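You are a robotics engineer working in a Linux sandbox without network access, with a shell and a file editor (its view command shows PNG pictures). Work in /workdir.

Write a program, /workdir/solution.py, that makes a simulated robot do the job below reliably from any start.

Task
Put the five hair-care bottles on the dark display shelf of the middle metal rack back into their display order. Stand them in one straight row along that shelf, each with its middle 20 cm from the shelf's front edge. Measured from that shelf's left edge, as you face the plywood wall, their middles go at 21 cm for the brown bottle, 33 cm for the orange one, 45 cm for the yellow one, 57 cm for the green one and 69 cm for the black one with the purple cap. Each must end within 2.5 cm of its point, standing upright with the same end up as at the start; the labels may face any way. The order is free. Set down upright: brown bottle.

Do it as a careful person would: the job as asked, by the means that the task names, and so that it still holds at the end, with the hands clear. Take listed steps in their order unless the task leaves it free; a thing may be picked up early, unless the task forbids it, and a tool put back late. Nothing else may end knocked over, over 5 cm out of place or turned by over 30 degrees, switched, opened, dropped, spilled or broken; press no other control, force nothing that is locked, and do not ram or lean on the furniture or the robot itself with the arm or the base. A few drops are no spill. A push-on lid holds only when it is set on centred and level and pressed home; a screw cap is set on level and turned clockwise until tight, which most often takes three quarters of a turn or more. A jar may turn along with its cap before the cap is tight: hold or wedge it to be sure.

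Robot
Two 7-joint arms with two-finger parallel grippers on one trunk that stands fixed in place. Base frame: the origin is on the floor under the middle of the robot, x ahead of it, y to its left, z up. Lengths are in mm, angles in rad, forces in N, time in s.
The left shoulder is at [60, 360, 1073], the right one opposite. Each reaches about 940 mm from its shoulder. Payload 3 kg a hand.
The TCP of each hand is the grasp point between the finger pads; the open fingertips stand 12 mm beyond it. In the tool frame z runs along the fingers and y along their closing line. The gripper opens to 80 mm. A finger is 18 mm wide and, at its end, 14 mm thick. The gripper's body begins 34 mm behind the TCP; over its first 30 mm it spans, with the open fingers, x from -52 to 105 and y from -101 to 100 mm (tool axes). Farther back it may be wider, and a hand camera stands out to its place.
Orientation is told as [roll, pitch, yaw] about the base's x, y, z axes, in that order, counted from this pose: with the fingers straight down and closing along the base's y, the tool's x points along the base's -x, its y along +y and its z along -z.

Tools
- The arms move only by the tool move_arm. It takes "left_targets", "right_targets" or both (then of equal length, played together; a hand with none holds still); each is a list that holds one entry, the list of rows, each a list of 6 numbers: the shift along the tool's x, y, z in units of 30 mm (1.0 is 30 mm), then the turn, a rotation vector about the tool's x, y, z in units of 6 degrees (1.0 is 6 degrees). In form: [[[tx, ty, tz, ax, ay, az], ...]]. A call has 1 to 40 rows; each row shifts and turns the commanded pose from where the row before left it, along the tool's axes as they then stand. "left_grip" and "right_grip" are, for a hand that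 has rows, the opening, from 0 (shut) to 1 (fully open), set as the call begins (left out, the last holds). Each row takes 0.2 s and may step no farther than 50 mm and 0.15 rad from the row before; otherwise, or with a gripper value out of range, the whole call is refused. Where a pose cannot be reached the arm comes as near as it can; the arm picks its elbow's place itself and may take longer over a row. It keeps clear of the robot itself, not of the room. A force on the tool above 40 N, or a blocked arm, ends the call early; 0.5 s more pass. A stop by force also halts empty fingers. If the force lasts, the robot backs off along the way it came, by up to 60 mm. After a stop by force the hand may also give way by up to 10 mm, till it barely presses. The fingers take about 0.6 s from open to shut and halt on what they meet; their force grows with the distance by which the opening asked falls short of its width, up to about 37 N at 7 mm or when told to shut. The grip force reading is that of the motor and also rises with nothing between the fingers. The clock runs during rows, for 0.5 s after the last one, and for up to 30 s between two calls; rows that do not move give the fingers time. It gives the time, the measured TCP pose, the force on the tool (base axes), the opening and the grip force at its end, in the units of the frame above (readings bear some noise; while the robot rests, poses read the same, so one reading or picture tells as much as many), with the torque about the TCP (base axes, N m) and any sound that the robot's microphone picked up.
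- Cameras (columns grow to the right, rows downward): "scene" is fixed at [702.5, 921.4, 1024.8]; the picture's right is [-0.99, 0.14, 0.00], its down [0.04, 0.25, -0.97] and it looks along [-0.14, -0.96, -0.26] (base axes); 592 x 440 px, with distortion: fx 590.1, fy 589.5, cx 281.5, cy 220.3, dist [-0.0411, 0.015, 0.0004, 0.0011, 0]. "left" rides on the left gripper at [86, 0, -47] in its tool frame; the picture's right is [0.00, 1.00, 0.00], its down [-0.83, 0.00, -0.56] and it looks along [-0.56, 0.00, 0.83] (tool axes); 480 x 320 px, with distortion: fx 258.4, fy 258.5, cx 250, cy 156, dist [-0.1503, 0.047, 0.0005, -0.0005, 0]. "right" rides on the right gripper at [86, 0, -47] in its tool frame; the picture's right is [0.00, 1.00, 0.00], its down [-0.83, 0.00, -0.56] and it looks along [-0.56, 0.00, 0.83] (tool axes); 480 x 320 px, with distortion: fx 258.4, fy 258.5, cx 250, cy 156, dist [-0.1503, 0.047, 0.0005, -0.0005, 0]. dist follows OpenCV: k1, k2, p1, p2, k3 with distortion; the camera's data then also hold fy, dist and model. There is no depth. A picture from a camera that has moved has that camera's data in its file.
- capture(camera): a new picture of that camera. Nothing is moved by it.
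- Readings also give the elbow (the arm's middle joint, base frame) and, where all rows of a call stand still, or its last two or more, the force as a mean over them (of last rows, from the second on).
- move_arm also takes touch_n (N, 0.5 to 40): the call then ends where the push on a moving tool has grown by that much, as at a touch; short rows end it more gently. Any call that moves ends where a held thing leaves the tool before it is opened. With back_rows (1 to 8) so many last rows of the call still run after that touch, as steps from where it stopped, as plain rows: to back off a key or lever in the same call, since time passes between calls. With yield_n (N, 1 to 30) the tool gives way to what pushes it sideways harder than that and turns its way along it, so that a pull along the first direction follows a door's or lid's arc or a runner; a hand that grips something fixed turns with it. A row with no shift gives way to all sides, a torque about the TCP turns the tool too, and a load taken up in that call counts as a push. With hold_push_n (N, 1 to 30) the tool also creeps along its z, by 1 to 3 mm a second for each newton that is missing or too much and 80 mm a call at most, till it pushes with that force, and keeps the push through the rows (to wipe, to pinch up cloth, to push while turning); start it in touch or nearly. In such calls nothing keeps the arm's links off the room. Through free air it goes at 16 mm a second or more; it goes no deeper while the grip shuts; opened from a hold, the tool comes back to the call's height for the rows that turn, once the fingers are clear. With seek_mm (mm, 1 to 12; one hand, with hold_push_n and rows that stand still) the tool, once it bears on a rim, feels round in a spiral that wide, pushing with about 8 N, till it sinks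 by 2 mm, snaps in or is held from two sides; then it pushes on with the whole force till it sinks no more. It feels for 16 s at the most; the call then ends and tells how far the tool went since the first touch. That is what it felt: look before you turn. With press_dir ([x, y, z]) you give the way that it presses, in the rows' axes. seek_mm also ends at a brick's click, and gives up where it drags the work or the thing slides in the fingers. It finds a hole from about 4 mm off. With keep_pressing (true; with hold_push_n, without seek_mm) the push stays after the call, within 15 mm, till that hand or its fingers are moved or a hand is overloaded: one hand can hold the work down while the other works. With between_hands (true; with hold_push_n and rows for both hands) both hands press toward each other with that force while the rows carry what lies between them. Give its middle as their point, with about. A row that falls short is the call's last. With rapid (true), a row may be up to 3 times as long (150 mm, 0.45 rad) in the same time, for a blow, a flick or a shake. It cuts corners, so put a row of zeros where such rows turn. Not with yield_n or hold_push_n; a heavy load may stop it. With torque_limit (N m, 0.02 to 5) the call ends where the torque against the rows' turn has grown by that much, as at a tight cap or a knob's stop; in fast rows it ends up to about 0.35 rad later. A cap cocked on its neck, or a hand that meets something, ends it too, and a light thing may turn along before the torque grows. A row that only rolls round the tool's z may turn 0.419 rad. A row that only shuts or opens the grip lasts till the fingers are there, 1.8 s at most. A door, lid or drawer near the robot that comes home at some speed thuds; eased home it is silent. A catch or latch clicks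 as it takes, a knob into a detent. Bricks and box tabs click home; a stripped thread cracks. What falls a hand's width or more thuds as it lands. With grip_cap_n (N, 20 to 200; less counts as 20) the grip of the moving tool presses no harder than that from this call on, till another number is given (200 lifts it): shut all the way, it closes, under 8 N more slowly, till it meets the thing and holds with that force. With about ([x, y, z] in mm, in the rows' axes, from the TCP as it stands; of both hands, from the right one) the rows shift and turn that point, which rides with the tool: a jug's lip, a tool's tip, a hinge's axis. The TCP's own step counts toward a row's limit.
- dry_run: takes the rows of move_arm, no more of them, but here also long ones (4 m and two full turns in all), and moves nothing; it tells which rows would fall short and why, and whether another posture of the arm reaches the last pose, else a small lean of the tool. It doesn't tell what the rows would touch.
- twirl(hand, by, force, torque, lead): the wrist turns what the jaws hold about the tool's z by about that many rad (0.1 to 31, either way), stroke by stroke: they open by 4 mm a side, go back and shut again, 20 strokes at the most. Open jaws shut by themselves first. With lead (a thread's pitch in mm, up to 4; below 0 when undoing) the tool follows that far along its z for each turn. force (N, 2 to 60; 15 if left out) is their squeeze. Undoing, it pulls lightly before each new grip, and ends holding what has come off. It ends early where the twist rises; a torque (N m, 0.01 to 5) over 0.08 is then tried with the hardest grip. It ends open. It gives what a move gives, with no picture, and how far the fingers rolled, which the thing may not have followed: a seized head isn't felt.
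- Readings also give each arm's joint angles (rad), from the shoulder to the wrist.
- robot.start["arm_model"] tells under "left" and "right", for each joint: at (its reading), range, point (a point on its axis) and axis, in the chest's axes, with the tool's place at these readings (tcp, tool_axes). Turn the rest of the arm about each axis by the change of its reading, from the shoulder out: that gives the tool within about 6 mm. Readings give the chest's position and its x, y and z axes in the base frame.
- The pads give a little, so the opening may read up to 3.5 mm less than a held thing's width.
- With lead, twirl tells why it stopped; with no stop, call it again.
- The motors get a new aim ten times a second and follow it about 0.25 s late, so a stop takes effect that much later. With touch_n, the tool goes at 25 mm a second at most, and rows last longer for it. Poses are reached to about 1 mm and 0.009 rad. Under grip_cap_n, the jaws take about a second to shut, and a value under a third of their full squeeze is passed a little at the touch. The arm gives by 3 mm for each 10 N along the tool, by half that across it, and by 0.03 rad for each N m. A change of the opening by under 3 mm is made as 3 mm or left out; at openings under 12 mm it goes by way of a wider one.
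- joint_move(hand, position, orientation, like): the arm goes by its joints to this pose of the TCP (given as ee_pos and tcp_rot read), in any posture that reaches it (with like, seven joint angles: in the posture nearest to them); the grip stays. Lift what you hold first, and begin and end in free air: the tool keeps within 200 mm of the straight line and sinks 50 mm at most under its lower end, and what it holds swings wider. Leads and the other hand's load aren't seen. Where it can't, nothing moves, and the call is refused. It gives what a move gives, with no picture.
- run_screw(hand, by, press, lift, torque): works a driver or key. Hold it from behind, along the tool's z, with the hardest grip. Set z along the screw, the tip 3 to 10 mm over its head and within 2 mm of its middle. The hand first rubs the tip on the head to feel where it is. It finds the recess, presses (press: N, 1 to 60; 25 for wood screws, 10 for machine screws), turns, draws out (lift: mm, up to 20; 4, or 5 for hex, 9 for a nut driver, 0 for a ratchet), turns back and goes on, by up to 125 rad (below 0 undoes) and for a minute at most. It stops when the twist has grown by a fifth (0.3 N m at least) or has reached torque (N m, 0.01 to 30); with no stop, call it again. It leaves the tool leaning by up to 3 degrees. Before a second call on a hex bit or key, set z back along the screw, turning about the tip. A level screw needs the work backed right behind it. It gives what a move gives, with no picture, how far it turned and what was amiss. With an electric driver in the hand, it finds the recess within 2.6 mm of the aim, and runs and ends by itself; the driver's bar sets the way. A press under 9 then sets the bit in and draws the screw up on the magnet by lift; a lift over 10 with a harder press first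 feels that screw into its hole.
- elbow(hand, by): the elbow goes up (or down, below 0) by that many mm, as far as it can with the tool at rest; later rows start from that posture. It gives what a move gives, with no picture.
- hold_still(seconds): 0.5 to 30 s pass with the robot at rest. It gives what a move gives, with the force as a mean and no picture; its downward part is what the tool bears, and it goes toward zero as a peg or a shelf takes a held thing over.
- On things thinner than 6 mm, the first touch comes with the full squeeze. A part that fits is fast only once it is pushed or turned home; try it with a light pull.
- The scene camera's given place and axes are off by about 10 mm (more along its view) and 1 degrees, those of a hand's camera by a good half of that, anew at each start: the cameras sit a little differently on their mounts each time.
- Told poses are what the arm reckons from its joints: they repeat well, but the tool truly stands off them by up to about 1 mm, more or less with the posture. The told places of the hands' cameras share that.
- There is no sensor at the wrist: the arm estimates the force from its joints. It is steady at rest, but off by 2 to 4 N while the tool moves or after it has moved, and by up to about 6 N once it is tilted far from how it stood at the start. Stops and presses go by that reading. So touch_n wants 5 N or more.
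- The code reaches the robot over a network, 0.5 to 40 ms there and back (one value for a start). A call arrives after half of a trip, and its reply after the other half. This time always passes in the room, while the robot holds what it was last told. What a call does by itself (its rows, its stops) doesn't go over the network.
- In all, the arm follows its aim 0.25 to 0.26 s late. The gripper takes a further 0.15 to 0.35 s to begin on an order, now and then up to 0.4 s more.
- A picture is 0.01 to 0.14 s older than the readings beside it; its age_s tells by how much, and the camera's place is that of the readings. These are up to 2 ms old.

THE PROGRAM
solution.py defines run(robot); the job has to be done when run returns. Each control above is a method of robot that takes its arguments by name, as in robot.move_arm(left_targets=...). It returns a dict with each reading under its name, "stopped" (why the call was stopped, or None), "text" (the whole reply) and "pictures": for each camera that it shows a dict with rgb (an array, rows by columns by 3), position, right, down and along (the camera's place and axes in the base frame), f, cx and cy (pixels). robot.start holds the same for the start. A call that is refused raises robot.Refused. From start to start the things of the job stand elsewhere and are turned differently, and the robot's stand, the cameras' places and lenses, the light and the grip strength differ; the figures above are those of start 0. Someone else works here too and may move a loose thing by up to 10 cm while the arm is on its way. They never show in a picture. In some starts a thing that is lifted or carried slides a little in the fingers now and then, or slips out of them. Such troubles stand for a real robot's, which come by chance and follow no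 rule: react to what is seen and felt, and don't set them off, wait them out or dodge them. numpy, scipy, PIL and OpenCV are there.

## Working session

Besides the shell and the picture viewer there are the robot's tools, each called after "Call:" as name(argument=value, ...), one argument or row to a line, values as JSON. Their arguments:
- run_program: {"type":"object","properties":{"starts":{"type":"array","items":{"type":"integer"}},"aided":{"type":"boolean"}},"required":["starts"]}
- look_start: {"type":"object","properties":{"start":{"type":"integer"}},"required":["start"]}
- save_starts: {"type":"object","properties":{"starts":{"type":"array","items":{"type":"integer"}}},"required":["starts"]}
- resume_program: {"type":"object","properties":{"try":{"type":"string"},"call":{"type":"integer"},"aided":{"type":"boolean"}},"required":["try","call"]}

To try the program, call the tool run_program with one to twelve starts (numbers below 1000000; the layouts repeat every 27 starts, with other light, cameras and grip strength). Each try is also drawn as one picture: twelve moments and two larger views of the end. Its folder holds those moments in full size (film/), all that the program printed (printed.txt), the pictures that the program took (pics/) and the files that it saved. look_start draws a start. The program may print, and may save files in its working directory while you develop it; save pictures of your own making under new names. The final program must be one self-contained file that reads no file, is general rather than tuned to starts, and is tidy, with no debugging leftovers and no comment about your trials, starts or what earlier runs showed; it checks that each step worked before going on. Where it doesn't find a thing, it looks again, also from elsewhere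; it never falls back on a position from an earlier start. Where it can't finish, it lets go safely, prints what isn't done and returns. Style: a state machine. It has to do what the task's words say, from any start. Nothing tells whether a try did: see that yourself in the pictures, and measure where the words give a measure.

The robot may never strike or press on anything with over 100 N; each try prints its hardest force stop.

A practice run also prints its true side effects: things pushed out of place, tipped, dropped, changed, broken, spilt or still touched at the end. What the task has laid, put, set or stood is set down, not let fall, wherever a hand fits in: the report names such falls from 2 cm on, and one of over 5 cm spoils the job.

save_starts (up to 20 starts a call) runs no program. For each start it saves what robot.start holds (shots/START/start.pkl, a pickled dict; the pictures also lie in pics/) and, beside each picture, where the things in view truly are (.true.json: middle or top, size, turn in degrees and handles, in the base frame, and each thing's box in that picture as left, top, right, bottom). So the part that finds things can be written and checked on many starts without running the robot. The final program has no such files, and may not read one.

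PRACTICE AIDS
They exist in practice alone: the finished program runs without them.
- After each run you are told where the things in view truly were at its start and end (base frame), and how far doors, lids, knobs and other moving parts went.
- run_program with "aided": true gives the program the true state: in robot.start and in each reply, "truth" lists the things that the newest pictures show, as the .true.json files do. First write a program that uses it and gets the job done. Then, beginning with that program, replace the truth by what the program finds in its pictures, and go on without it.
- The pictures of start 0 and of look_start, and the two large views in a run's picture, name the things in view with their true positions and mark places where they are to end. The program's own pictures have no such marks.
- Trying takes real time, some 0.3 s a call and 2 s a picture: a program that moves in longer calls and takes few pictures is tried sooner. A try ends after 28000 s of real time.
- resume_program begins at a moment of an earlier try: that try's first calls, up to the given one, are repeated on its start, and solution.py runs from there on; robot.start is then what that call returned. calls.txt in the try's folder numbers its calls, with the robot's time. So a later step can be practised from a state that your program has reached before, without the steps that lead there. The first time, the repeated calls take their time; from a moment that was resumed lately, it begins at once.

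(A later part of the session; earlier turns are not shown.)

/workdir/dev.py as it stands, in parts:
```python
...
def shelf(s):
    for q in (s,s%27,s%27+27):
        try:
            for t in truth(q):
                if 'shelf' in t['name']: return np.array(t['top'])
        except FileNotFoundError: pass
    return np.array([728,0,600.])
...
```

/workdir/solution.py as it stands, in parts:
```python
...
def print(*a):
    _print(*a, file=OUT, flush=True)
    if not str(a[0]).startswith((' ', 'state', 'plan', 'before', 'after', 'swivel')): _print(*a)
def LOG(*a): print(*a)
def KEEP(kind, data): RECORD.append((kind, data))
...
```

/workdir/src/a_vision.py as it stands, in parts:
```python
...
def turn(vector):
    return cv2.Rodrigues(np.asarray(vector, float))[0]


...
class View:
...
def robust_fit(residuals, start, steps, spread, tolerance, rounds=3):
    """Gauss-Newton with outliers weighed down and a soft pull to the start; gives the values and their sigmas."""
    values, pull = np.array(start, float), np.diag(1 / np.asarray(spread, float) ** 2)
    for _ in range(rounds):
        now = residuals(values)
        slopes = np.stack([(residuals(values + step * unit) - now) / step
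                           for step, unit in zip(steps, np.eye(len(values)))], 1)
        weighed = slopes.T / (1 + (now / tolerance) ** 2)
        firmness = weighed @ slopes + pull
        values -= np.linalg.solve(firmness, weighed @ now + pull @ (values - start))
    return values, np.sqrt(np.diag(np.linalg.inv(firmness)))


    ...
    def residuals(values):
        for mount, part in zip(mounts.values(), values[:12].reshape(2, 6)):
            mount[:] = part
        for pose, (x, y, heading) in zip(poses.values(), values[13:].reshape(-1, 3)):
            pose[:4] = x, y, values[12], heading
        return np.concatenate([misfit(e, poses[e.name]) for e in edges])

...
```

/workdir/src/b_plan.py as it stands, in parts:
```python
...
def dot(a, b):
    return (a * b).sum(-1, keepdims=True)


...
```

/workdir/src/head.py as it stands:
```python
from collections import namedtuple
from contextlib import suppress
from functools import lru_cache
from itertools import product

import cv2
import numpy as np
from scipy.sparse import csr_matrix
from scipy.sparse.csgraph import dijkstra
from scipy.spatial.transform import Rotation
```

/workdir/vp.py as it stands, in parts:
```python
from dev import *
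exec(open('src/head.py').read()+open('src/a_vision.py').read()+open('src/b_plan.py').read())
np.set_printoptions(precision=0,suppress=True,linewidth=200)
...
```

```bash
cd /workdir && cat src/b_plan.py
```

```text
# -------------------------------------------------------------------- planning
#
# A hand's config is [x, y, z, yaw, pitch]: its fingers always close along a level line.
# "Room" is the least clearance of a config in mm; reach and joint limits are scaled to match.

SIDES = {"left": 1.0, "right": -1.0}
TOOL_DOWN = np.diag([-1.0, 1.0, -1.0])
FULL_OPENING = 80.0
LEAST_ROOM, AMPLE_ROOM = 4.0, 28.0
LIFT = 16.0
SKIN = 1.0
CELL, YAW_STEP = 13.0, np.radians(15)
HOVER = 290.0
PITCHES = np.radians([0, -10, 10, -20, 20, -28, 28])
DEPTHS = (28.0, 22.0)

# Boxes in the shelf's axes: four posts, the racks on both sides, the shelf overhead, the wall.
RACK = np.array([
    [[-6, 406, -600], [42, 900, 1400]], [[-6, -900, -600], [42, -406, 1400]],
    [[306, 406, -600], [356, 900, 1400]], [[306, -900, -600], [356, -406, 1400]],
    [[0, -900, 340], [350, -455, 420]], [[-6, -900, 790], [450, 900, 900]], [[438, -900, -600], [900, 900, 1400]],
], float)

# Balls [x, y, z, radius] in the tool's axes: the gripper's body and wrist, and its camera.
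HAND_BALLS = np.array(
    [[-10, y, z, 32] for y in (-72, -36, 0, 36, 72) for z in (-62, -92)]
    + [[0, y, -122, 36] for y in (-58, 58)] + [[0, 0, z, 50] for z in (-125, -165, -207, -245)]
    + [[88, 0, -52, 22], [55, 0, -78, 14]], float)
PALM_POINTS = np.array(
    [[x, y, -34, 0] for x in (-24, 24) for y in np.linspace(-100, 100, 9)]
    + [[x, y, z, 0] for x, z in ((72, -44), (92, -32), (106, -48)) for y in (-16, 16)], float)

Grip = namedtuple("Grip", "hand name config opening width across cost")
Plan = namedtuple("Plan", "grip path cost final")


def tool_axes(configs):
    configs = np.asarray(configs, float)
    angles = np.stack([configs[..., 4], configs[..., 3]], -1).reshape(-1, 2)
    return (Rotation.from_euler("yz", angles).as_matrix() @ TOOL_DOWN).reshape(configs.shape[:-1] + (3, 3))


def unit(vectors):
    return vectors / (np.linalg.norm(vectors, axis=-1, keepdims=True) + 1e-9)


def dot(a, b):
    return (a * b).sum(-1, keepdims=True)


def finger_balls(opening):
    return np.array([[x, side * (opening / 2 + y), z, r] for side in (-1, 1) for x in (-3, 3)
                     for y, z, r in ((7, 5, 7.5), (9, -7, 7.5), (15, -18, 8), (19, -28, 8))], float)


class Arm:
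    """One arm's shape with its elbow up, for keeping it off the rack and within its reach."""

    UPPER, FORE, WRIST_BACK, WRIST_UP = 326.6, 392.8, 88.0, 207.0

    def __init__(self, hand, start):
        self.side = SIDES[hand]
        self.model = start["arm_model"][hand]
        self.shoulder = np.array(start["chest position"]) + self.model["point"][0]

    def joints(self, angles):
        """A point on each joint's axis, and the axes."""
        turned, shift, points, axes = np.eye(3), np.zeros(3), [], []
        for axis, point, change in zip(self.model["axis"], self.model["point"], angles - self.model["at"]):
            points.append(turned @ point + shift)
            axes.append(turned @ axis)
            turned = turned @ turn(np.multiply(axis, change))
            shift = points[-1] - turned @ point
        return np.array(points), np.array(axes)

    def elbow_aside(self, angles):
        """How far the elbow stands beside the upright plane through the shoulder and the wrist."""
        shoulder, elbow, wrist = self.joints(angles)[0][[0, 3, 5]]
        return (elbow - shoulder) @ unit(np.cross([0, 0, 1.0], wrist - shoulder))

    def with_elbow_up(self, angles):
        """Joint angles for the same pose of the tool with the elbow in that plane."""
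        for _ in range(80):
            points, axes = self.joints(angles)
            idle_motion = np.linalg.svd(np.c_[np.cross(points, axes) / 1000, axes].T)[2][-1]
            aside = self.elbow_aside(angles)
            rate = (self.elbow_aside(angles + 0.01 * idle_motion) - aside) / 0.01
            angles = angles + idle_motion * np.clip(-aside * rate / (rate ** 2 + 1), -0.03, 0.03)
        return angles

    def posture(self, configs):
        """The elbow, the wrist, the forearm's direction and the way from the wrist to the last joint's axis."""
        down = tool_axes(configs)[..., 2]
        last_joint = configs[:, :3] - self.WRIST_UP * down
        forearm = unit(last_joint - self.shoulder)
        for _ in range(4):
            onward = unit(forearm - dot(forearm, down) * down)
            wrist = last_joint - self.WRIST_BACK * onward
            line = unit(wrist - self.shoulder)
            span = np.minimum(dot(wrist - self.shoulder, line), self.UPPER + self.FORE - 1)
            out = np.cross(line, unit(np.cross([0, 0, 1.0], line)))
            along = (span ** 2 + self.UPPER ** 2 - self.FORE ** 2) / (2 * span)
            elbow = self.shoulder + along * line + np.sqrt(np.maximum(self.UPPER ** 2 - along ** 2, 0)) * out
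            bone = unit(wrist - elbow)
            forearm = 0.978 * bone - 0.21 * unit(out - dot(out, bone) * bone)
        return elbow, wrist, forearm, onward

    def room(self, configs, shelf, boxes):
        """Clearance of the arm and hand from the rack, the end of their reach and the wrist's limits."""
        axes = tool_axes(configs)
        elbow, wrist, forearm, onward = self.posture(configs)
        inward = self.side * np.cross(axes[..., 2], onward)
        links = [(elbow, 85), (wrist, 57), (wrist + 44 * onward, 52), (wrist + 75 * inward, 55),
                 (wrist - 20 * inward, 52)]
        links += [(wrist - back * forearm + aside * inward, radius)
                  for back, aside, radius in ((70, 85, 45), (130, 70, 45), (190, 30, 55), (250, 0, 62), (320, 0, 62))]
        hand = configs[:, None, :3] + HAND_BALLS[:, :3] @ axes.transpose(0, 2, 1)
        balls = shelf.local(np.concatenate([np.stack([centre for centre, _ in links], 1), hand], 1)).astype(np.float32)
        radii = np.r_[[radius for _, radius in links], HAND_BALLS[:, 3]]
        gaps = np.full(balls.shape[:2], np.inf, np.float32)
        for low, high in boxes.astype(np.float32):
            outside = np.maximum(np.maximum(low - balls, balls - high), 0)
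            gaps = np.minimum(gaps, np.einsum("ijk,ijk->ij", outside, outside))

        line = wrist - self.shoulder
        rough = configs[:, 3] - np.arctan2(line[:, 1], line[:, 0])
        exact = np.arctan2(-dot(onward, axes[..., 1]), -dot(onward, axes[..., 0]))[:, 0]
        roll = self.side * (rough + wrap(exact - rough))
        bend = np.arccos(np.clip(dot(forearm, axes[..., 2])[:, 0], -1, 1))
        low, high = self.model["range"][6]
        return np.min([(np.sqrt(gaps) - radii).min(1) - 3, 1.5 * (712 - np.linalg.norm(line, axis=1)),
                       100 * (roll - low - 0.05), 100 * (high - roll - 0.05), 150 * (bend - 0.25),
                       dot(onward, line)[:, 0] - 100], 0)


def strain(room):
    """How much a lack of room counts against a choice."""
    return np.where(room < LEAST_ROOM, np.inf, np.maximum(AMPLE_ROOM - room, 0) / np.maximum(room, 1))


def span(a, b):
    """The length of a move, with turns counted as the way the gripper's ends go."""
    return np.linalg.norm((np.asarray(b) - a) * [1, 1, 1, 70, 200], axis=-1)


def between(a, b, step):
    return np.linspace(a, b, int(span(a, b) / step) + 2)


def at_height(configs, z):
    configs = np.array(configs, float)
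    configs[..., 2] = z
    return configs


def ticks(low, high, step, *through):
    """Evenly spread values that also hold the given ones."""
    even = np.arange(low, high, step)
    return np.union1d(even[np.abs(even[:, None] - through).min(1) > 0.3 * step], through)


def yaws_from(hand, yaw):
    steps = yaw + YAW_STEP * np.arange(-26, 27)
    return np.union1d(steps[(SIDES[hand] * steps > -4.2) & (SIDES[hand] * steps < 2.0)], yaw)


class Lattice:
    """A lattice of configs with the cheapest way to each from a start: short, and with room to spare."""

    def __init__(self, axes, start, room_of):
        self.room_of = room_of
        grid = np.stack(np.meshgrid(*axes, indexing="ij"), -1)
        self.nodes = grid.reshape(-1, 5)
        self.first = np.argmin(span(start, self.nodes))
        room = room_of(self.nodes)
        room[self.first] = max(room[self.first], LEAST_ROOM)
        toll = 0.4 + strain(room)
        index = np.arange(len(self.nodes)).reshape(grid.shape[:-1])
        pairs = []
        for step in product((-1, 0, 1), repeat=5):
            if step > (0,) * 5 and np.count_nonzero(step) <= 2:
                here = tuple(slice(max(-d, 0), n - max(d, 0)) for d, n in zip(step, index.shape))
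                there = tuple(slice(max(d, 0), n - max(-d, 0)) for d, n in zip(step, index.shape))
                pairs.append([index[here].ravel(), index[there].ravel()])
        a, b = np.concatenate(pairs, 1)
        usable = np.isfinite(toll[a] + toll[b])
        a, b = a[usable], b[usable]
        weights = span(self.nodes[a], self.nodes[b]) * (toll[a] + toll[b]) / 2
        graph = csr_matrix((weights, (a, b)), shape=(len(self.nodes),) * 2)
        self.costs, self.before = dijkstra(graph, directed=False, indices=self.first, return_predecessors=True)

    def way_to(self, last):
        """The way to a node, with its needless corners cut."""
        def cost(a, b):
            room = np.maximum(self.room_of(between(a, b, 6.0)), 1.0)
            return span(a, b) * np.mean(0.4 + np.maximum(AMPLE_ROOM - room, 0) / room)

        chain = [last]
        while chain[-1] != self.first:
            chain.append(self.before[chain[-1]])
        path = self.nodes[chain[::-1]]
        so_far = np.r_[0, np.cumsum([cost(a, b) for a, b in zip(path, path[1:])])]
        kept = [0]
        while kept[-1] < len(path) - 1:
            i = kept[-1]
            kept.append(next(j for j in range(len(path) - 1, i, -1)
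                             if cost(path[i], path[j]) <= 1.05 * (so_far[j] - so_far[i]) + 1))
        return path[kept]


class Planner:
    """Chooses grips and ways among the bottles as they were last seen."""

    def __init__(self, arms, shelf, poses):
        self.arms, self.shelf, self.poses = arms, shelf, poses
        self.hover = shelf.origin[2] + HOVER
        self.tried = []

    def rest(self, hand):
        """Where an idle hand waits: in front of the rack, with its camera on the shelf."""
        side = SIDES[hand]
        return np.array([min(self.shelf.origin[0] - 130, 440), side * 320, 1040, -side * 0.5, -0.24])

    def arm_room(self, hand, configs):
        idle = self.shelf.local(self.rest(other_hand(hand))[:3])
        boxes = np.concatenate([RACK, [[idle - [300, 125, 20], idle + [85, 125, 400]]]])
        return self.arms[hand].room(configs, self.shelf, boxes)

    def bottle_room(self, configs, balls, skip=None, level=False):
        """Clearance from the standing bottles of balls that ride with the tool, or (level) that only turn with it."""
        axes = tool_axes(configs * [1, 1, 1, 1, not level])
        centres = configs[:, None, :3] + balls[:, :3] @ axes.transpose(0, 2, 1)
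        room = np.full(len(configs), np.inf)
        for name, pose in without(self.poses, skip).items():
            shape = SHAPES[name]
            near = np.linalg.norm(configs[:, :2] - pose[:2], axis=1) < 200
            local = (centres[near] - pose[:3]) @ turn_z(pose[3])
            aside = np.hypot(np.maximum(np.abs(local[..., 0]) - shape.long + shape.short, 0), local[..., 1])
            gaps = np.maximum(aside - shape.short - SKIN - balls[:, 3],
                              4.5 * (local[..., 2] - shape.height - balls[:, 3]))
            room[near] = np.minimum(room[near], gaps.min(1))
        return room

    def open_room(self, hand, name, configs, opening):
        """Room for the open hand round a bottle and straight above it."""
        balls = np.vstack([PALM_POINTS, finger_balls(opening)])
        return np.min([self.arm_room(hand, configs), self.arm_room(hand, at_height(configs, self.hover)),
                       self.bottle_room(configs, balls, name)], 0)

    def held_room(self, grip, configs):
        """Room for the hand with its bottle, which is to stay over the shelf."""
        shape = SHAPES[grip.name]
        ends = np.linspace(-1, 1, 3)[:, None] * (shape.long - shape.short) * np.eye(3)[int(grip.across)]
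        body = np.c_[ends + [0, 0, 100], np.full(3, shape.short + SKIN)]
        x, y, _ = self.shelf.local(configs[:, :3]).T
        to_edge = np.min([x, SHELF_DEPTH - x, SHELF_WIDTH / 2 - 60 - np.abs(y)], 0)
        return np.min([self.arm_room(grip.hand, configs), self.bottle_room(configs, body, grip.name, level=True),
                       self.bottle_room(configs, np.vstack([PALM_POINTS, finger_balls(grip.width)]), grip.name),
                       0.5 * to_edge + 2], 0)

    def grips(self, name):
        """All workable grips on a bottle from above, across its thickness or its width."""
        shape, pose = SHAPES[name], self.poses[name]
        grips = []
        for hand, across in product(SIDES, (False, True)):
            width, half = (2 * shape.long, shape.short) if across else (2 * shape.short, shape.long)
            yaws = wrap(pose[3] + across * np.pi / 2, np.pi) + np.pi * np.arange(-1, 2)
            yaw, pitch, depth = np.array([c for c in product(yaws, PITCHES, DEPTHS) if not c[1] or c[2] == DEPTHS[0]]).T
            depth = np.minimum(depth, (34 - half * np.sin(np.abs(pitch))) / np.cos(pitch) - 5)
            configs = np.c_[np.tile(pose[:2], (len(yaw), 1)), pose[2] + shape.height - depth, yaw, pitch]
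            openings = np.minimum(FULL_OPENING, width + np.array([38, 26, 16]))
            rooms = np.array([np.minimum(self.open_room(hand, name, configs, opening), 0.9 * (opening - width) - 2)
                              for opening in openings])
            costs = 120 * strain(rooms.max(0)) + 60 * across + 12 * (DEPTHS[0] - depth)
            costs += 200 * np.abs(pitch) + 40 * np.abs(yaw)
            costs += sum(200 * (span(old.config, configs) < 20) for old in self.tried if old.hand == hand)
            grips += [Grip(hand, name, config, opening, width, across, cost)
                      for config, opening, cost in zip(configs, openings[rooms.argmax(0)], costs) if cost < np.inf]
        return grips

    def release_costs(self, grip, places, yaws):
        """What it costs to stand a held bottle at these places, with the hand at these yaws."""
        configs = np.tile(grip.config, (len(yaws), 1))
        configs[:, :2], configs[:, 3] = places, yaws
        room = np.minimum(self.held_room(grip, configs),
                          self.open_room(grip.hand, grip.name, configs, release_opening(grip)))
        return 120 * strain(room) + 30 * np.abs(yaws)

    def carry(self, grip, start, final=True):
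        """The cheapest low way for a held bottle: to its goal, or else to a spot that is in nobody's way."""
        goal, (x0, x1, y0, y1) = self.shelf.goal(grip.name), self.shelf.area()
        y0, y1 = max(y0, min(start[1], goal[1]) - 220), min(y1, max(start[1], goal[1]) + 220)
        yaws = yaws_from(grip.hand, start[3])
        lattice = Lattice([ticks(x0, x1, CELL, start[0], goal[0]), ticks(y0, y1, CELL, start[1], goal[1]),
                           start[2], yaws, start[4]], start, lambda configs: self.held_room(grip, configs))
        spots = lattice.nodes[:, :2]
        if final:
            ends = np.flatnonzero((spots == goal).all(1))
            extra = 0.0
        else:
            goals = np.array([self.shelf.goal(name) for name in without(SHAPES, grip.name)])
            out_of_way = np.linalg.norm(spots[:, None] - goals, axis=2).min(1) > 105
            ends = np.flatnonzero(out_of_way & (np.linalg.norm(spots - start[:2], axis=1) > 60))
            extra = 400 + 1.5 * np.linalg.norm(spots[ends] - goal, axis=1)
        costs = lattice.costs[ends] + extra + self.release_costs(grip, spots[ends], lattice.nodes[ends, 3])
        if not np.isfinite(costs).any():
            return None
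        return Plan(grip, lattice.way_to(ends[np.argmin(costs)]), grip.cost + costs.min(), final)

    def choose(self, names):
        """The next bottle to move and how: straight to its goal if any can go there, else one out of the way."""
        grips = [grip for name in names for grip in self.grips(name)]
        options = []
        for grip in grips:
            goal = self.shelf.goal(grip.name)
            ending = self.release_costs(grip, goal, yaws_from(grip.hand, grip.config[3])).min()
            options.append((grip.cost + ending + 0.4 * np.linalg.norm(goal - grip.config[:2]), grip))
        best = self.cheapest(options, True)
        if best is None or best.cost > 1100:
            blocking = [name for name in names if self.is_in_way(name, names)] or names
            aside = self.cheapest([(grip.cost + 400, grip) for grip in grips if grip.name in blocking], False)
            if aside and (best is None or aside.cost < best.cost):
                return aside
        return best

    def is_in_way(self, name, names):
        return any(np.linalg.norm(self.poses[name][:2] - self.shelf.goal(other)) < 95
                   for other in names if other != name)

    def cheapest(self, options, final):
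        best = None
        for least, grip in sorted(options, key=lambda option: option[0])[:8]:
            if least == np.inf or (best and best.cost < least + 80):
                break
            plan = self.carry(grip, grip.config + [0, 0, LIFT, 0, 0], final)
            if plan and (best is None or plan.cost < best.cost):
                best = plan
        return best

    def travel(self, hand, start, end):
        """A way for the empty hand above the bottles."""
        def room(configs):
            return self.arm_room(hand, configs)

        if room(between(start, end, 12.0)).min() >= min(room(np.array([start, end])).min() - 2, 20.0):
            return np.array([start, end])
        low = np.minimum(start, end) - [130, 130, 0, 0.7, 0]
        high = np.maximum(start, end) + [130, 130, 0, 0.7, 0]
        axes = [ticks(*limits) for limits in zip(low, high, (30, 30, 200, 0.25, 0.25), start, end)]
        lattice = Lattice(axes, start, room)
        last = np.argmin(span(end, lattice.nodes))
        return lattice.way_to(last) if np.isfinite(lattice.costs[last]) else None


def other_hand(hand):
    return "right" if hand == "left" else "left"


def release_opening(grip):
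    return min(FULL_OPENING, grip.width + 28)
```

```bash
cd /workdir && cat src/c_job.py; cat src/z_dev.py
```

```text
# ---------------------------------------------------------------------- moving

FAST, GENTLE = 30.0, 11.0
MOST_ROWS = 40


class Hands:
    """Moves the hands through configs, takes their pictures and keeps the newest readings."""

    def __init__(self, robot):
        self.robot, self.now = robot, robot.start
        self.arms = {hand: Arm(hand, robot.start) for hand in SIDES}
        self.mounts = {hand: np.zeros(6) for hand in SIDES}
        self.whites = {}

    def reading(self, hand, key):
        return np.array(self.now[f"{hand}_{key}"], float)

    def tool(self, hand):
        axes = Rotation.from_euler("xyz", self.reading(hand, "tcp_rot")).as_matrix() @ TOOL_DOWN
        return self.reading(hand, "ee_pos"), axes, float(self.reading(hand, "opening"))

    def config(self, hand):
        place, (_, pitch, yaw) = self.reading(hand, "ee_pos"), self.reading(hand, "tcp_rot")
        line = place - self.arms[hand].shoulder
        rough = np.arctan2(line[1], line[0]) + SIDES[hand] * self.reading(hand, "joint angles")[6]
        return np.r_[place, rough + wrap(yaw - rough), pitch]

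    def view(self, hand):
        place, axes, opening = self.tool(other_hand(hand))
        balls = np.vstack([HAND_BALLS, finger_balls(opening)])
        balls[:, :3] = place + balls[:, :3] @ axes.T
        picture = self.robot.capture(camera=hand)["pictures"][hand]
        if hand not in self.whites:
            self.whites[hand] = white_of(picture)
        return View(picture, self.whites[hand], self.mounts[hand], self.tool(hand), balls)

    def views(self):
        return [self.view(hand) for hand in SIDES]

    def stops(self, hand, way, pace):
        """A way cut into steps of one row each, which start and end softly."""
        way = np.vstack([self.config(hand), way])
        lengths = np.linalg.norm(np.diff(way, axis=0) * [1, 1, 1, 0, 0], axis=1)
        turns = np.linalg.norm(np.diff(way[:, 3:], axis=0), axis=1)
        rows = np.r_[0, np.cumsum(np.maximum(lengths / pace, turns / min(0.13, 0.009 * pace)) + 1e-6)]
        speeds = np.r_[0.5, np.ones(max(int(np.ceil(rows[-1])) - 1, 0)), 0.5]
        at = np.cumsum(speeds) / speeds.sum() * rows[-1]
        return np.stack([np.interp(at, rows, column) for column in way.T], 1)

    def rows(self, hand, stops):
        place, axes, _ = self.tool(hand)
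        rows = []
        for stop, turned in zip(stops, tool_axes(stops)):
            turning = Rotation.from_matrix(axes.T @ turned).as_rotvec()
            rows.append(np.r_[(stop[:3] - place) @ axes / 30, turning / np.radians(6)].tolist())
            place, axes = stop[:3], turned
        return rows

    def move(self, ways, pace=FAST, **options):
        """Takes each named hand along its way; tells why they were stopped, if they were."""
        stops = {hand: self.stops(hand, way, pace) for hand, way in ways.items()}
        count = max(len(steps) for steps in stops.values()) + 1
        for part in np.array_split(np.arange(count), int(np.ceil(count / MOST_ROWS))):
            targets = {f"{hand}_targets": [self.rows(hand, steps[np.minimum(part, len(steps) - 1)])]
                       for hand, steps in stops.items()}
            self.now = self.robot.move_arm(**targets, **options)
            if self.now["stopped"]:
                break
        return self.now["stopped"]

    def raise_to(self, hand, z, pace=FAST):
        return self.move({hand: at_height(self.config(hand), z)}, pace)

    def set_opening(self, hand, opening, rest=0.0):
        rows = [[0.0] * 6] * (1 + round(rest / 0.2))
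        self.now = self.robot.move_arm(**{f"{hand}_targets": [rows], f"{hand}_grip": float(opening / FULL_OPENING)})

    def level_elbow(self, hand):
        """Brings an elbow that has wandered back on top, where the planner expects it. The tool stays in place."""
        arm, angles = self.arms[hand], self.reading(hand, "joint angles")
        LOG('  elbow', hand, round(arm.elbow_aside(angles)))
        if abs(arm.elbow_aside(angles)) > 15:
            with suppress(self.robot.Refused):
                self.now = self.robot.joint_move(hand=hand, position=self.reading(hand, "ee_pos").tolist(),
                                                 orientation=self.reading(hand, "tcp_rot").tolist(),
                                                 like=arm.with_elbow_up(angles).tolist())
            LOG('  elbow now', hand, round(arm.elbow_aside(self.reading(hand, "joint angles"))))


# --------------------------------------------------------------------- the job

# The left hand's viewpoints as x, y, z, yaw and pitch (degrees); the right hand mirrors them.
VIEWPOINTS = np.array([(520, 170, 1030, 0, 8), (550, 155, 1025, 50, 12), (490, 170, 950, 0, -12),
                       (560, 180, 1010, -45, 8), (700, 165, 1010, 0, 12)], float)
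# Each further tour of the viewpoints looks from a little elsewhere.
TOUR_SHIFTS = [(0, 0, 0, 0, 0), (-30, -10, -10, -12, 4), (15, -5, -15, 10, -4)]
IN_FRONT = (430, 1000, -520, 560)
PLACED = 11.0
STEP = 15.0
MOST_DRIFT = 5.0
MOST_TOURS, MOST_GRIPS = 8, 36


class Job:
    """The state machine: each state is a method that does one step, checks it and returns the next state."""

    def __init__(self, robot):
        self.hands = Hands(robot)
        self.poses, self.lost, self.tours = {}, set(SHAPES), 0
        self.shelf = self.planner = self.grip = self.stops = self.hold = None

    def run(self):
        state = self.get_clear
        while state:
            LOG('state', state.__name__) if state != self.carry else 0
            try:
                state = state()
            except self.hands.robot.Refused as refusal:
                print("The robot refused a move:", refusal)
                state = self.give_up

    # -- what the states share

    def go(self, ends):
        """Takes empty hands to configs above the bottles; tells whether they got there."""
        ways = {hand: self.planner.travel(hand, self.hands.config(hand), end) if self.planner else end
                for hand, end in ends.items() if span(self.hands.config(hand), end) > 5}
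        if any(way is None for way in ways.values()) or (ways and self.hands.move(ways)):
            return False
        return all(span(self.hands.config(hand), end) < 10 for hand, end in ends.items())

    def park(self, *hands):
        return self.go({hand: self.planner.rest(hand) for hand in hands})

    def tour(self):
        """Both cameras' views from all the viewpoints."""
        views = []
        for x, y, z, yaw, pitch in VIEWPOINTS + TOUR_SHIFTS[self.tours % len(TOUR_SHIFTS)]:
            arrived = self.go({hand: np.r_[x, side * y, z, np.radians([side * yaw, pitch])]
                               for hand, side in SIDES.items()})
            if arrived and not views:
                for hand in SIDES:
                    self.hands.level_elbow(hand)
            views += self.hands.views()
        self.tours += 1
        return views

    def track(self, views, held=None):
        """Brings the standing bottles' poses up to date; tells whether one is not where it was."""
        KEEP('look', (len(views), held, {n: p.copy() for n, p in self.poses.items()}))
        changed = False
        for name in without(SHAPES, held):
            known, others = self.poses.get(name), without(self.poses, name)
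            if known is None:
                fit = search_bottle(views, name, self.shelf.area(), self.shelf.origin[2], others)
            else:
                fit = find_again(views, name, known, others, self.shelf.area())
            if fit and is_sure(fit):
                moved = known is None or has_moved(known, fit)
                LOG('  moved', name, known, fit) if moved else 0
                if moved or (not held and fit.sigma[:2].max() < 0.4):
                    self.poses[name] = fit.pose
                self.lost.discard(name)
                changed |= moved
            elif fit and is_missing(fit):
                LOG('  missing', name, known, fit)
                self.lost.add(name)
                changed = True
        return changed

    def unplaced(self):
        return [name for name, pose in self.poses.items() if np.linalg.norm(pose[:2] - self.shelf.goal(name)) > PLACED]

    def aim(self):
        """The planned grip, on the bottle as it was last seen."""
        pose, config = self.poses[self.grip.name], self.hands.config(self.grip.hand)
        return np.r_[pose[:2], self.grip.config[2], config[3] + wrap(pose[3] - config[3], np.pi / 2), config[4]]

    def note_in_hand(self, lift=0.0):
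        """Notes the bottle as upright between the fingers."""
        x, y, _, yaw, _ = self.hands.config(self.grip.hand)
        self.poses[self.grip.name] = np.r_[x, y, self.shelf.origin[2] + lift, yaw + self.grip.across * np.pi / 2, 0, 0]

    def fit_held(self, views, pose):
        return fit_bottle(views, self.grip.name, pose, without(self.poses, self.grip.name), HANGING, (16, 10, 5, 3))

    def lower_and_loosen(self):
        grip, hands = self.grip, self.hands
        hands.move({grip.hand: at_height(hands.config(grip.hand), grip.config[2] - 2)}, 3.0, touch_n=7)
        hands.set_opening(grip.hand, grip.width + 12, rest=1.0)
        self.hold = None
        self.note_in_hand()

    # -- the states

    def get_clear(self):
        self.hands.move({hand: at_height(self.hands.config(hand), 960) for hand in SIDES})
        return self.survey

    def survey(self):
        """Finds the cameras' mounts, the shelf and the bottles."""
        if self.tours >= MOST_TOURS:
            return self.give_up
        views = self.tour()
        found = calibrate(views, self.hands.mounts, IN_FRONT)
        self.shelf = found and find_shelf(views, *found)
        if not self.shelf:
            print("The shelf or the bottles were not seen well; looking again.")
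            return self.survey
        self.poses.update(found[0])
        self.planner = Planner(self.hands.arms, self.shelf, self.poses)
        KEEP('calib', (self.hands.mounts, self.shelf.origin, self.shelf.axes, dict(self.poses)))
        self.lost -= set(self.poses)
        self.park(*SIDES)
        self.track(self.hands.views())
        return self.choose

    def search(self):
        """Makes sure of every bottle from many sides, and parks both hands."""
        if self.tours >= MOST_TOURS:
            return self.give_up
        self.park(*SIDES)
        views = self.tour()
        self.lost = set(SHAPES)
        if self.track(views):
            self.track(views)
        self.park(*SIDES)
        self.track(self.hands.views())
        return self.choose if self.lost or self.unplaced() else self.report

    def choose(self):
        """Picks the next bottle, its grip and its way."""
        if self.lost:
            print("Looking for:", ", ".join(sorted(self.lost)))
            return self.search
        if not self.unplaced():
            return self.search
        if len(self.planner.tried) >= MOST_GRIPS:
            return self.give_up
        plan = self.planner.choose(self.unplaced())
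        LOG('plan', plan and (plan.grip.hand, plan.grip.name, plan.grip.config, plan.grip.across, plan.final, plan.path[1:, [0, 1, 3]].round(1).tolist()))
        if not plan:
            print("No grip has room; looking again.")
            return self.search
        self.grip = plan.grip
        self.planner.tried.append(plan.grip)
        self.stops = [stop for a, b in zip(plan.path, plan.path[1:]) for stop in between(a, b, STEP)[1:]]
        return self.approach

    def approach(self):
        """Brings the open hand above the bottle."""
        grip, hands = self.grip, self.hands
        if not self.park(other_hand(grip.hand)):
            return self.withdraw
        hands.level_elbow(grip.hand)
        if not self.go({grip.hand: at_height(grip.config, self.planner.hover)}):
            print(f"The {grip.hand} hand did not get above the {grip.name} bottle.")
            return self.withdraw
        hands.level_elbow(grip.hand)
        hands.set_opening(grip.hand, grip.opening)
        return self.withdraw if self.track(hands.views()) else self.descend

    def descend(self):
        """Lowers the fingers round the bottle's top, with a last look just above it."""
        grip, hands = self.grip, self.hands
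        top = self.shelf.origin[2] + SHAPES[grip.name].height
        if hands.move({grip.hand: at_height(self.aim(), top + 22)}) or self.track(hands.views()):
            return self.withdraw
        if hands.move({grip.hand: self.aim()}, GENTLE, touch_n=8) or self.track(hands.views()):
            return self.withdraw
        return self.grasp

    def grasp(self):
        """Shuts the fingers, checks their opening and notes how the bottle sits in them."""
        grip, hands = self.grip, self.hands
        hands.set_opening(grip.hand, 0.0)
        place, axes, opening = hands.tool(grip.hand)
        self.note_in_hand()
        fit = self.fit_held(hands.views(), self.poses[grip.name])
        LOG('  ref', fit.matched, fit.expected, fit.pose - self.poses[grip.name], round(fit.drift, 1))
        if abs(opening - grip.width) > 6 or is_missing(fit):
            print(f"The grip on the {grip.name} bottle is not good.")
            return self.release
        self.hold = (fit.pose[:3] - place) @ axes, axes.T @ bottle_axes(fit.pose)
        self.stops.insert(0, at_height(hands.config(grip.hand), grip.config[2] + LIFT))
        return self.carry

    def carry(self):
        """Takes the bottle one short step, low over the shelf, and checks it and the others."""
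        grip, hands = self.grip, self.hands
        stopped = hands.move({grip.hand: self.stops[0]}, GENTLE)
        place, axes, opening = hands.tool(grip.hand)
        self.note_in_hand(LIFT)
        if opening < grip.width - 15:
            print(f"The {grip.name} bottle slipped out of the fingers.")
            self.hold = None
            self.note_in_hand()
            return self.withdraw
        views, held = hands.views(), pose_of(place + axes @ self.hold[0], axes @ self.hold[1])
        fit = self.fit_held(views, held)
        LOG('  held', fit.matched, fit.expected, fit.pose[:3] - held[:3], round(fit.drift, 1))
        KEEP('held', (grip.name, held))
        if fit.drift > MOST_DRIFT or is_missing(fit):
            print(f"The {grip.name} bottle slid in the fingers.")
            self.poses[grip.name][:2] += np.clip(fit.pose[:2] - held[:2], -18, 18) * (not is_missing(fit))
            return self.straighten
        if stopped or span(hands.config(grip.hand), self.stops.pop(0)) > 10 or self.track(views, grip.name):
            print(f"The way of the {grip.name} bottle is no longer sure.")
            self.stops = []
        return self.carry if self.stops else self.set_down

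    def straighten(self):
        """A bottle that slid drags its foot on the shelf: brings the hand back above that foot."""
        hand = self.grip.hand
        self.hands.move({hand: np.r_[self.poses[self.grip.name][:2], self.hands.config(hand)[2:]]}, 4.0)
        return self.set_down

    def set_down(self):
        """Lowers the bottle till the shelf bears it and lets it settle between the loosened fingers."""
        self.lower_and_loosen()
        return self.regrip if self.stops and len(self.planner.tried) < MOST_GRIPS else self.release

    def regrip(self):
        """Centres the loosened fingers on the bottle again, at the planned depth."""
        grip, hands = self.grip, self.hands
        self.planner.tried.append(grip)
        fit = fit_bottle(hands.views(), grip.name, self.poses[grip.name], without(self.poses, grip.name),
                         SHIFTED, (24, 14, 8, 4))
        LOG('  regrip', fit.matched, fit.expected, fit.pose[:2] - self.poses[grip.name][:2])
        if is_missing(fit):
            return self.release
        self.poses[grip.name] = fit.pose
        return self.release if hands.move({grip.hand: self.aim()}, GENTLE, touch_n=8) else self.grasp

    def release(self):
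        """Opens the fingers as far as the neighbours allow."""
        grip, hands = self.grip, self.hands
        config, opening = hands.config(grip.hand)[None], release_opening(grip)
        while opening > grip.width + 16 and self.planner.bottle_room(config, finger_balls(opening), grip.name)[0] < 5:
            opening -= 4
        hands.set_opening(grip.hand, opening)
        return self.withdraw

    def withdraw(self):
        """Lifts the hand clear of the bottles and looks how they stand."""
        if self.hands.config(self.grip.hand)[2] < self.planner.hover - 5:
            self.hands.raise_to(self.grip.hand, self.planner.hover, 15.0)
        self.track(self.hands.views())
        return self.choose

    def give_up(self):
        """Puts down what is held and takes the hands away."""
        with suppress(self.hands.robot.Refused):
            if self.hold:
                self.lower_and_loosen()
            if self.grip:
                self.withdraw()
            if self.planner:
                self.park(*SIDES)
        return self.report

    def report(self):
        LOG('end', {name: (pose[:2] - self.shelf.goal(name)).round(1).tolist() for name, pose in self.poses.items()})
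        unplaced = self.unplaced()
        for name in SHAPES:
            if name in self.lost:
                print(f"Not done: the {name} bottle was not found standing on the shelf.")
            elif name in unplaced:
                print(f"Not done: the {name} bottle is not at its place.")
        if not self.lost and not unplaced:
            print("Done: all five bottles stand at their places.")


def run(robot):
    Job(robot).run()


# ---- development only
import pickle, time, traceback
np.set_printoptions(precision=2, suppress=True, linewidth=200)
RECORD = []
OUT = open('out.txt', 'w')
_print = print
def print(*a):
    _print(*a, file=OUT, flush=True)
    if not str(a[0]).startswith((' ', 'state', 'plan', 'before', 'after', 'swivel')): _print(*a)
def LOG(*a): print(*a)
def KEEP(kind, data): RECORD.append((kind, data))
class Spy:
    def __init__(self, robot): self.r, self.start, self.Refused, self.n, self.seen = robot, robot.start, robot.Refused, 0, {}
    def __getattr__(self, name):
        def call(**k):
            out = getattr(self.r, name)(**k); self.n += 1
            keep = dict(out)
            if 'pictures' in keep: keep['pictures'] = {c: {**p, 'rgb': cv2.imencode('.png', p['rgb'])[1]} for c, p in out['pictures'].items()}
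            RECORD.append((name, (self.n, k, keep)))
            if name != 'capture' and 'clock' in out:
                hs = [h for h in SIDES if h + '_targets' in k or k.get('hand') == h] or list(SIDES)
                print(f"   #{self.n} {out['clock']}s {name.replace('move_arm', '')}", {a: round(float(b), 2) for a, b in k.items() if np.isscalar(b) and a != 'hand'} or '', *[f"{h[0]} {np.array(out[h+'_ee_pos'])} {np.array(out[h+'_tcp_rot'])} F{np.array(out[h+'_ft_force'])} o{out[h+'_opening']} g{out[h+'_grip_force']}" for h in hs], ('TOUCH' if 'changed by as much' in out['stopped'] else 'STOP ' + str(out['stopped'])) if out['stopped'] else '', *[l for l in out['text'].split('\n') if 'sound' in l.lower() or 'heard' in l.lower()])
            if name == 'capture':
                for t in out.get('truth') or []:
                    if 'bottle' in t['name']:
                        c = np.array(t['centre']); key = min(self.seen, key=lambda q: np.linalg.norm(self.seen[q][0] - c), default=None)
                        d = np.linalg.norm(self.seen[key][0] - c) if key is not None else 999
                        if d > 0.9 or abs(t.get('tilt', 0) - self.seen[key][1]) > 0.5:
                            print('      truth', t['name'][:4], c, 'yaw', t.get('yaw'), 'tilt', t.get('tilt'), t.get('foot_top_z'))
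                            self.seen[len(self.seen)] = (c, t.get('tilt', 0))
            return out
        return call
_run = run
def run(robot):
    try:
        _run(Spy(robot))
    except Exception:
        traceback.print_exc(); print(traceback.format_exc())
    pickle.dump(({k: v for k, v in robot.start.items() if k != 'pictures'}, RECORD), open('log.pkl', 'wb'))
```

```bash
cd /workdir && cp -r src src_v2 && python - <<'EOF'
import re
p='src/a_vision.py'; s=open(p).read()
s=s.replace("""residuals(values + step * unit) - now) / step
                           for step, unit in zip(steps, np.eye(len(values)))], 1)""","""residuals(values + step * along) - now) / step
                           for step, along in zip(steps, np.eye(len(values)))], 1)""")
open(p,'w').write(s)
p='src/b_plan.py'; s=open(p).read()
s=s.replace("            span = np.minimum(dot(wrist - self.shoulder, line)","            reach = np.minimum(dot(wrist - self.shoulder, line)")
s=s.replace("along = (span ** 2 + self.UPPER ** 2 - self.FORE ** 2) / (2 * span)","along = (reach ** 2 + self.UPPER ** 2 - self.FORE ** 2) / (2 * reach)")
open(p,'w').write(s)
p='src/head.py'; s=open(p).read()
s='''"""Stands the five hair-care bottles in their display order on the dark shelf.

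The hand cameras first look from several sides, which gives their mounts, the shelf's edges and each bottle's place
and turn. Then one bottle at a time is gripped from above, carried low over the shelf round the others and set down
at its place, or out of the way if its place is not free yet. Every step is checked by pictures and readings: a
bottle that slides in the fingers is set down and gripped anew, and one that is not where it was is looked for.
The job ends with a look from all sides. Lengths are in mm and angles in rad, in the base frame unless said otherwise.
"""

'''+s
open(p,'w').write(s)
EOF
cat > final.sh <<'EOF'
cd /workdir; cat src/head.py src/a_vision.py src/b_plan.py src/c_job.py | grep -v -E '^\s*(LOG|KEEP)\(' > solution.py; python -c "import solution"
EOF
sh final.sh; grep -n -E 'LOG|KEEP|open\(|pickle|truth' solution.py; awk 'length>120' solution.py; python -m pyflakes solution.py 2>&1 | head; python -m pycodestyle --max-line-length=120 solution.py 2>&1 | head; wc -l solution.py; python clr.py '014_*' | tail -8
```

```text
python3.13: No module named pyflakes
python3.13: No module named pycodestyle
1205 solution.py
start21 l true 60 (link 7 swivel 3) planned 59 #364 | r true 22 (link 4 swivel -5) planned 27 #277 |
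start22 l true 44 (link 8 swivel -4) planned 28 #28 | r true 66 (link 7 swivel 6) planned 60 #350 |
start23 l true 18 (link 2 swivel -0) planned 15 #251 | r true 61 (link 7 swivel 1) planned 58 #390 |
start24 l true 37 (link 8 swivel -5) planned 30 #353 | r true 17 (link 4 swivel 1) planned 13 #270 |
start25 l true 60 (link 8 swivel 1) planned 60 #103 | r true 58 (link 4 swivel -3) planned 37 #42 |
start26 l true 75 (link 8 swivel 0) planned 19 #143 | r true 57 (link 8 swivel -3) planned 54 #125 |
```

```bash
cd /workdir && python - <<'EOF'
import ast, re
src=open('solution.py').read()
t=ast.parse(src)
names=set()
for n in ast.walk(t):
    if isinstance(n,(ast.FunctionDef,ast.ClassDef)): names.add(n.name)
    elif isinstance(n,ast.Name) and isinstance(n.ctx,ast.Store): names.add(n.id)
    elif isinstance(n,ast.alias): names.add((n.asname or n.name))
    elif isinstance(n,ast.arg): names.add(n.arg)
    elif isinstance(n,ast.Attribute) and isinstance(n.ctx,ast.Store): names.add(n.attr)
for x in sorted(names):
    if len(re.findall(r'\b'+re.escape(x)+r'\b',src))<2: print('once',x)
# unused locals per function
for f in ast.walk(t):
    if isinstance(f,ast.FunctionDef):
        st={n.id for n in ast.walk(f) if isinstance(n,ast.Name) and isinstance(n.ctx,ast.Store)}|{a.arg for a in f.args.args}
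        ld={n.id for n in ast.walk(f) if isinstance(n,ast.Name) and isinstance(n.ctx,ast.Load)}
        u=st-ld-{'_','self'}
        if u: print(f.name,u)
EOF
```

```text
(no output)
```

Call:
run_program(
  starts=[109],
)

```text
start 109: the program ran to its end; ended at 341 s after 394 calls; force stops 0; side effects: none; picture: runs/015_start109/film.png
truly, at the start (base frame, mm): conditioner bottle middle [625.0, 84.0, 706.0], turned -66.0 degrees; middle rack display shelf top [728.0, 0.0, 600.0], turned -90.0 degrees; conditioner bottle middle [716.0, 331.0, 706.0], turned 50.0 degrees; conditioner bottle middle [648.0, 226.0, 706.0], turned 136.0 degrees; shampoo bottle middle [586.0, -225.0, 703.0], turned 0.0 degrees; shampoo bottle middle [585.0, -135.0, 705.0], turned 0.0 degrees; flip lid middle [585.0, -135.0, 815.0], turned to -0.0 degrees (shut 0.0, open 165.0); flip lid middle [586.0, -225.0, 810.0], turned to -0.0 degrees (shut 0.0, open 165.0); flip lid middle [648.0, 226.0, 605.0], turned to 0.0 degrees (shut 0.0, open 165.0); flip lid middle [716.0, 331.0, 605.0], turned to 0.0 degrees (shut 0.0, open 165.0); flip lid middle [625.0, 84.0, 605.0], turned to 0.0 degrees (shut 0.0, open 165.0)
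truly, at the end (base frame, mm): conditioner bottle middle [750.0, -1.0, 706.0], turned -6.0 degrees; middle rack display shelf top [728.0, 0.0, 600.0], turned -90.0 degrees; conditioner bottle middle [750.0, 119.0, 706.0], turned 140.0 degrees; conditioner bottle middle [748.0, 239.0, 706.0], turned 166.0 degrees; shampoo bottle middle [749.0, -124.0, 703.0], turned -46.0 degrees; shampoo bottle middle [750.0, -245.0, 705.0], turned 1.0 degrees; flip lid middle [751.0, -245.0, 815.0], turned to -0.0 degrees (shut 0.0, open 165.0); flip lid middle [749.0, -124.0, 810.0], turned to -0.0 degrees (shut 0.0, open 165.0)
truly, parts that move: flip lid turns from 0 (shut) to 165 (open) degrees: -0 at the start, -0 to -0 on the way, -0 at the end; flip lid turns from 0 (shut) to 165 (open) degrees: -0 at the start, -0 to -0 on the way, -0 at the end; flip lid turns from 0 (shut) to 165 (open) degrees: 0 at the start, 0 to 0 on the way, 0 at the end; flip lid turns from 0 (shut) to 165 (open) degrees: 0 at the start, 0 to 0 on the way, 0 at the end; flip lid turns from 0 (shut) to 165 (open) degrees: 0 at the start, 0 to 0 on the way, 0 at the end; flip lid turns from 0 (shut) to 165 (open) degrees: 0 at the start, 0 to 0 on the way, 0 at the end; flip lid turns from 0 (shut) to 165 (open) degrees: 0 at the start, 0 to 0 on the way, 0 at the end; flip lid turns from 0 (shut) to 165 (open) degrees: 0 at the start, 0 to 0 on the way, 0 at the end
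The black bottle slid in the fingers.
The green bottle slid in the fingers.
Done: all five bottles stand at their places.
```

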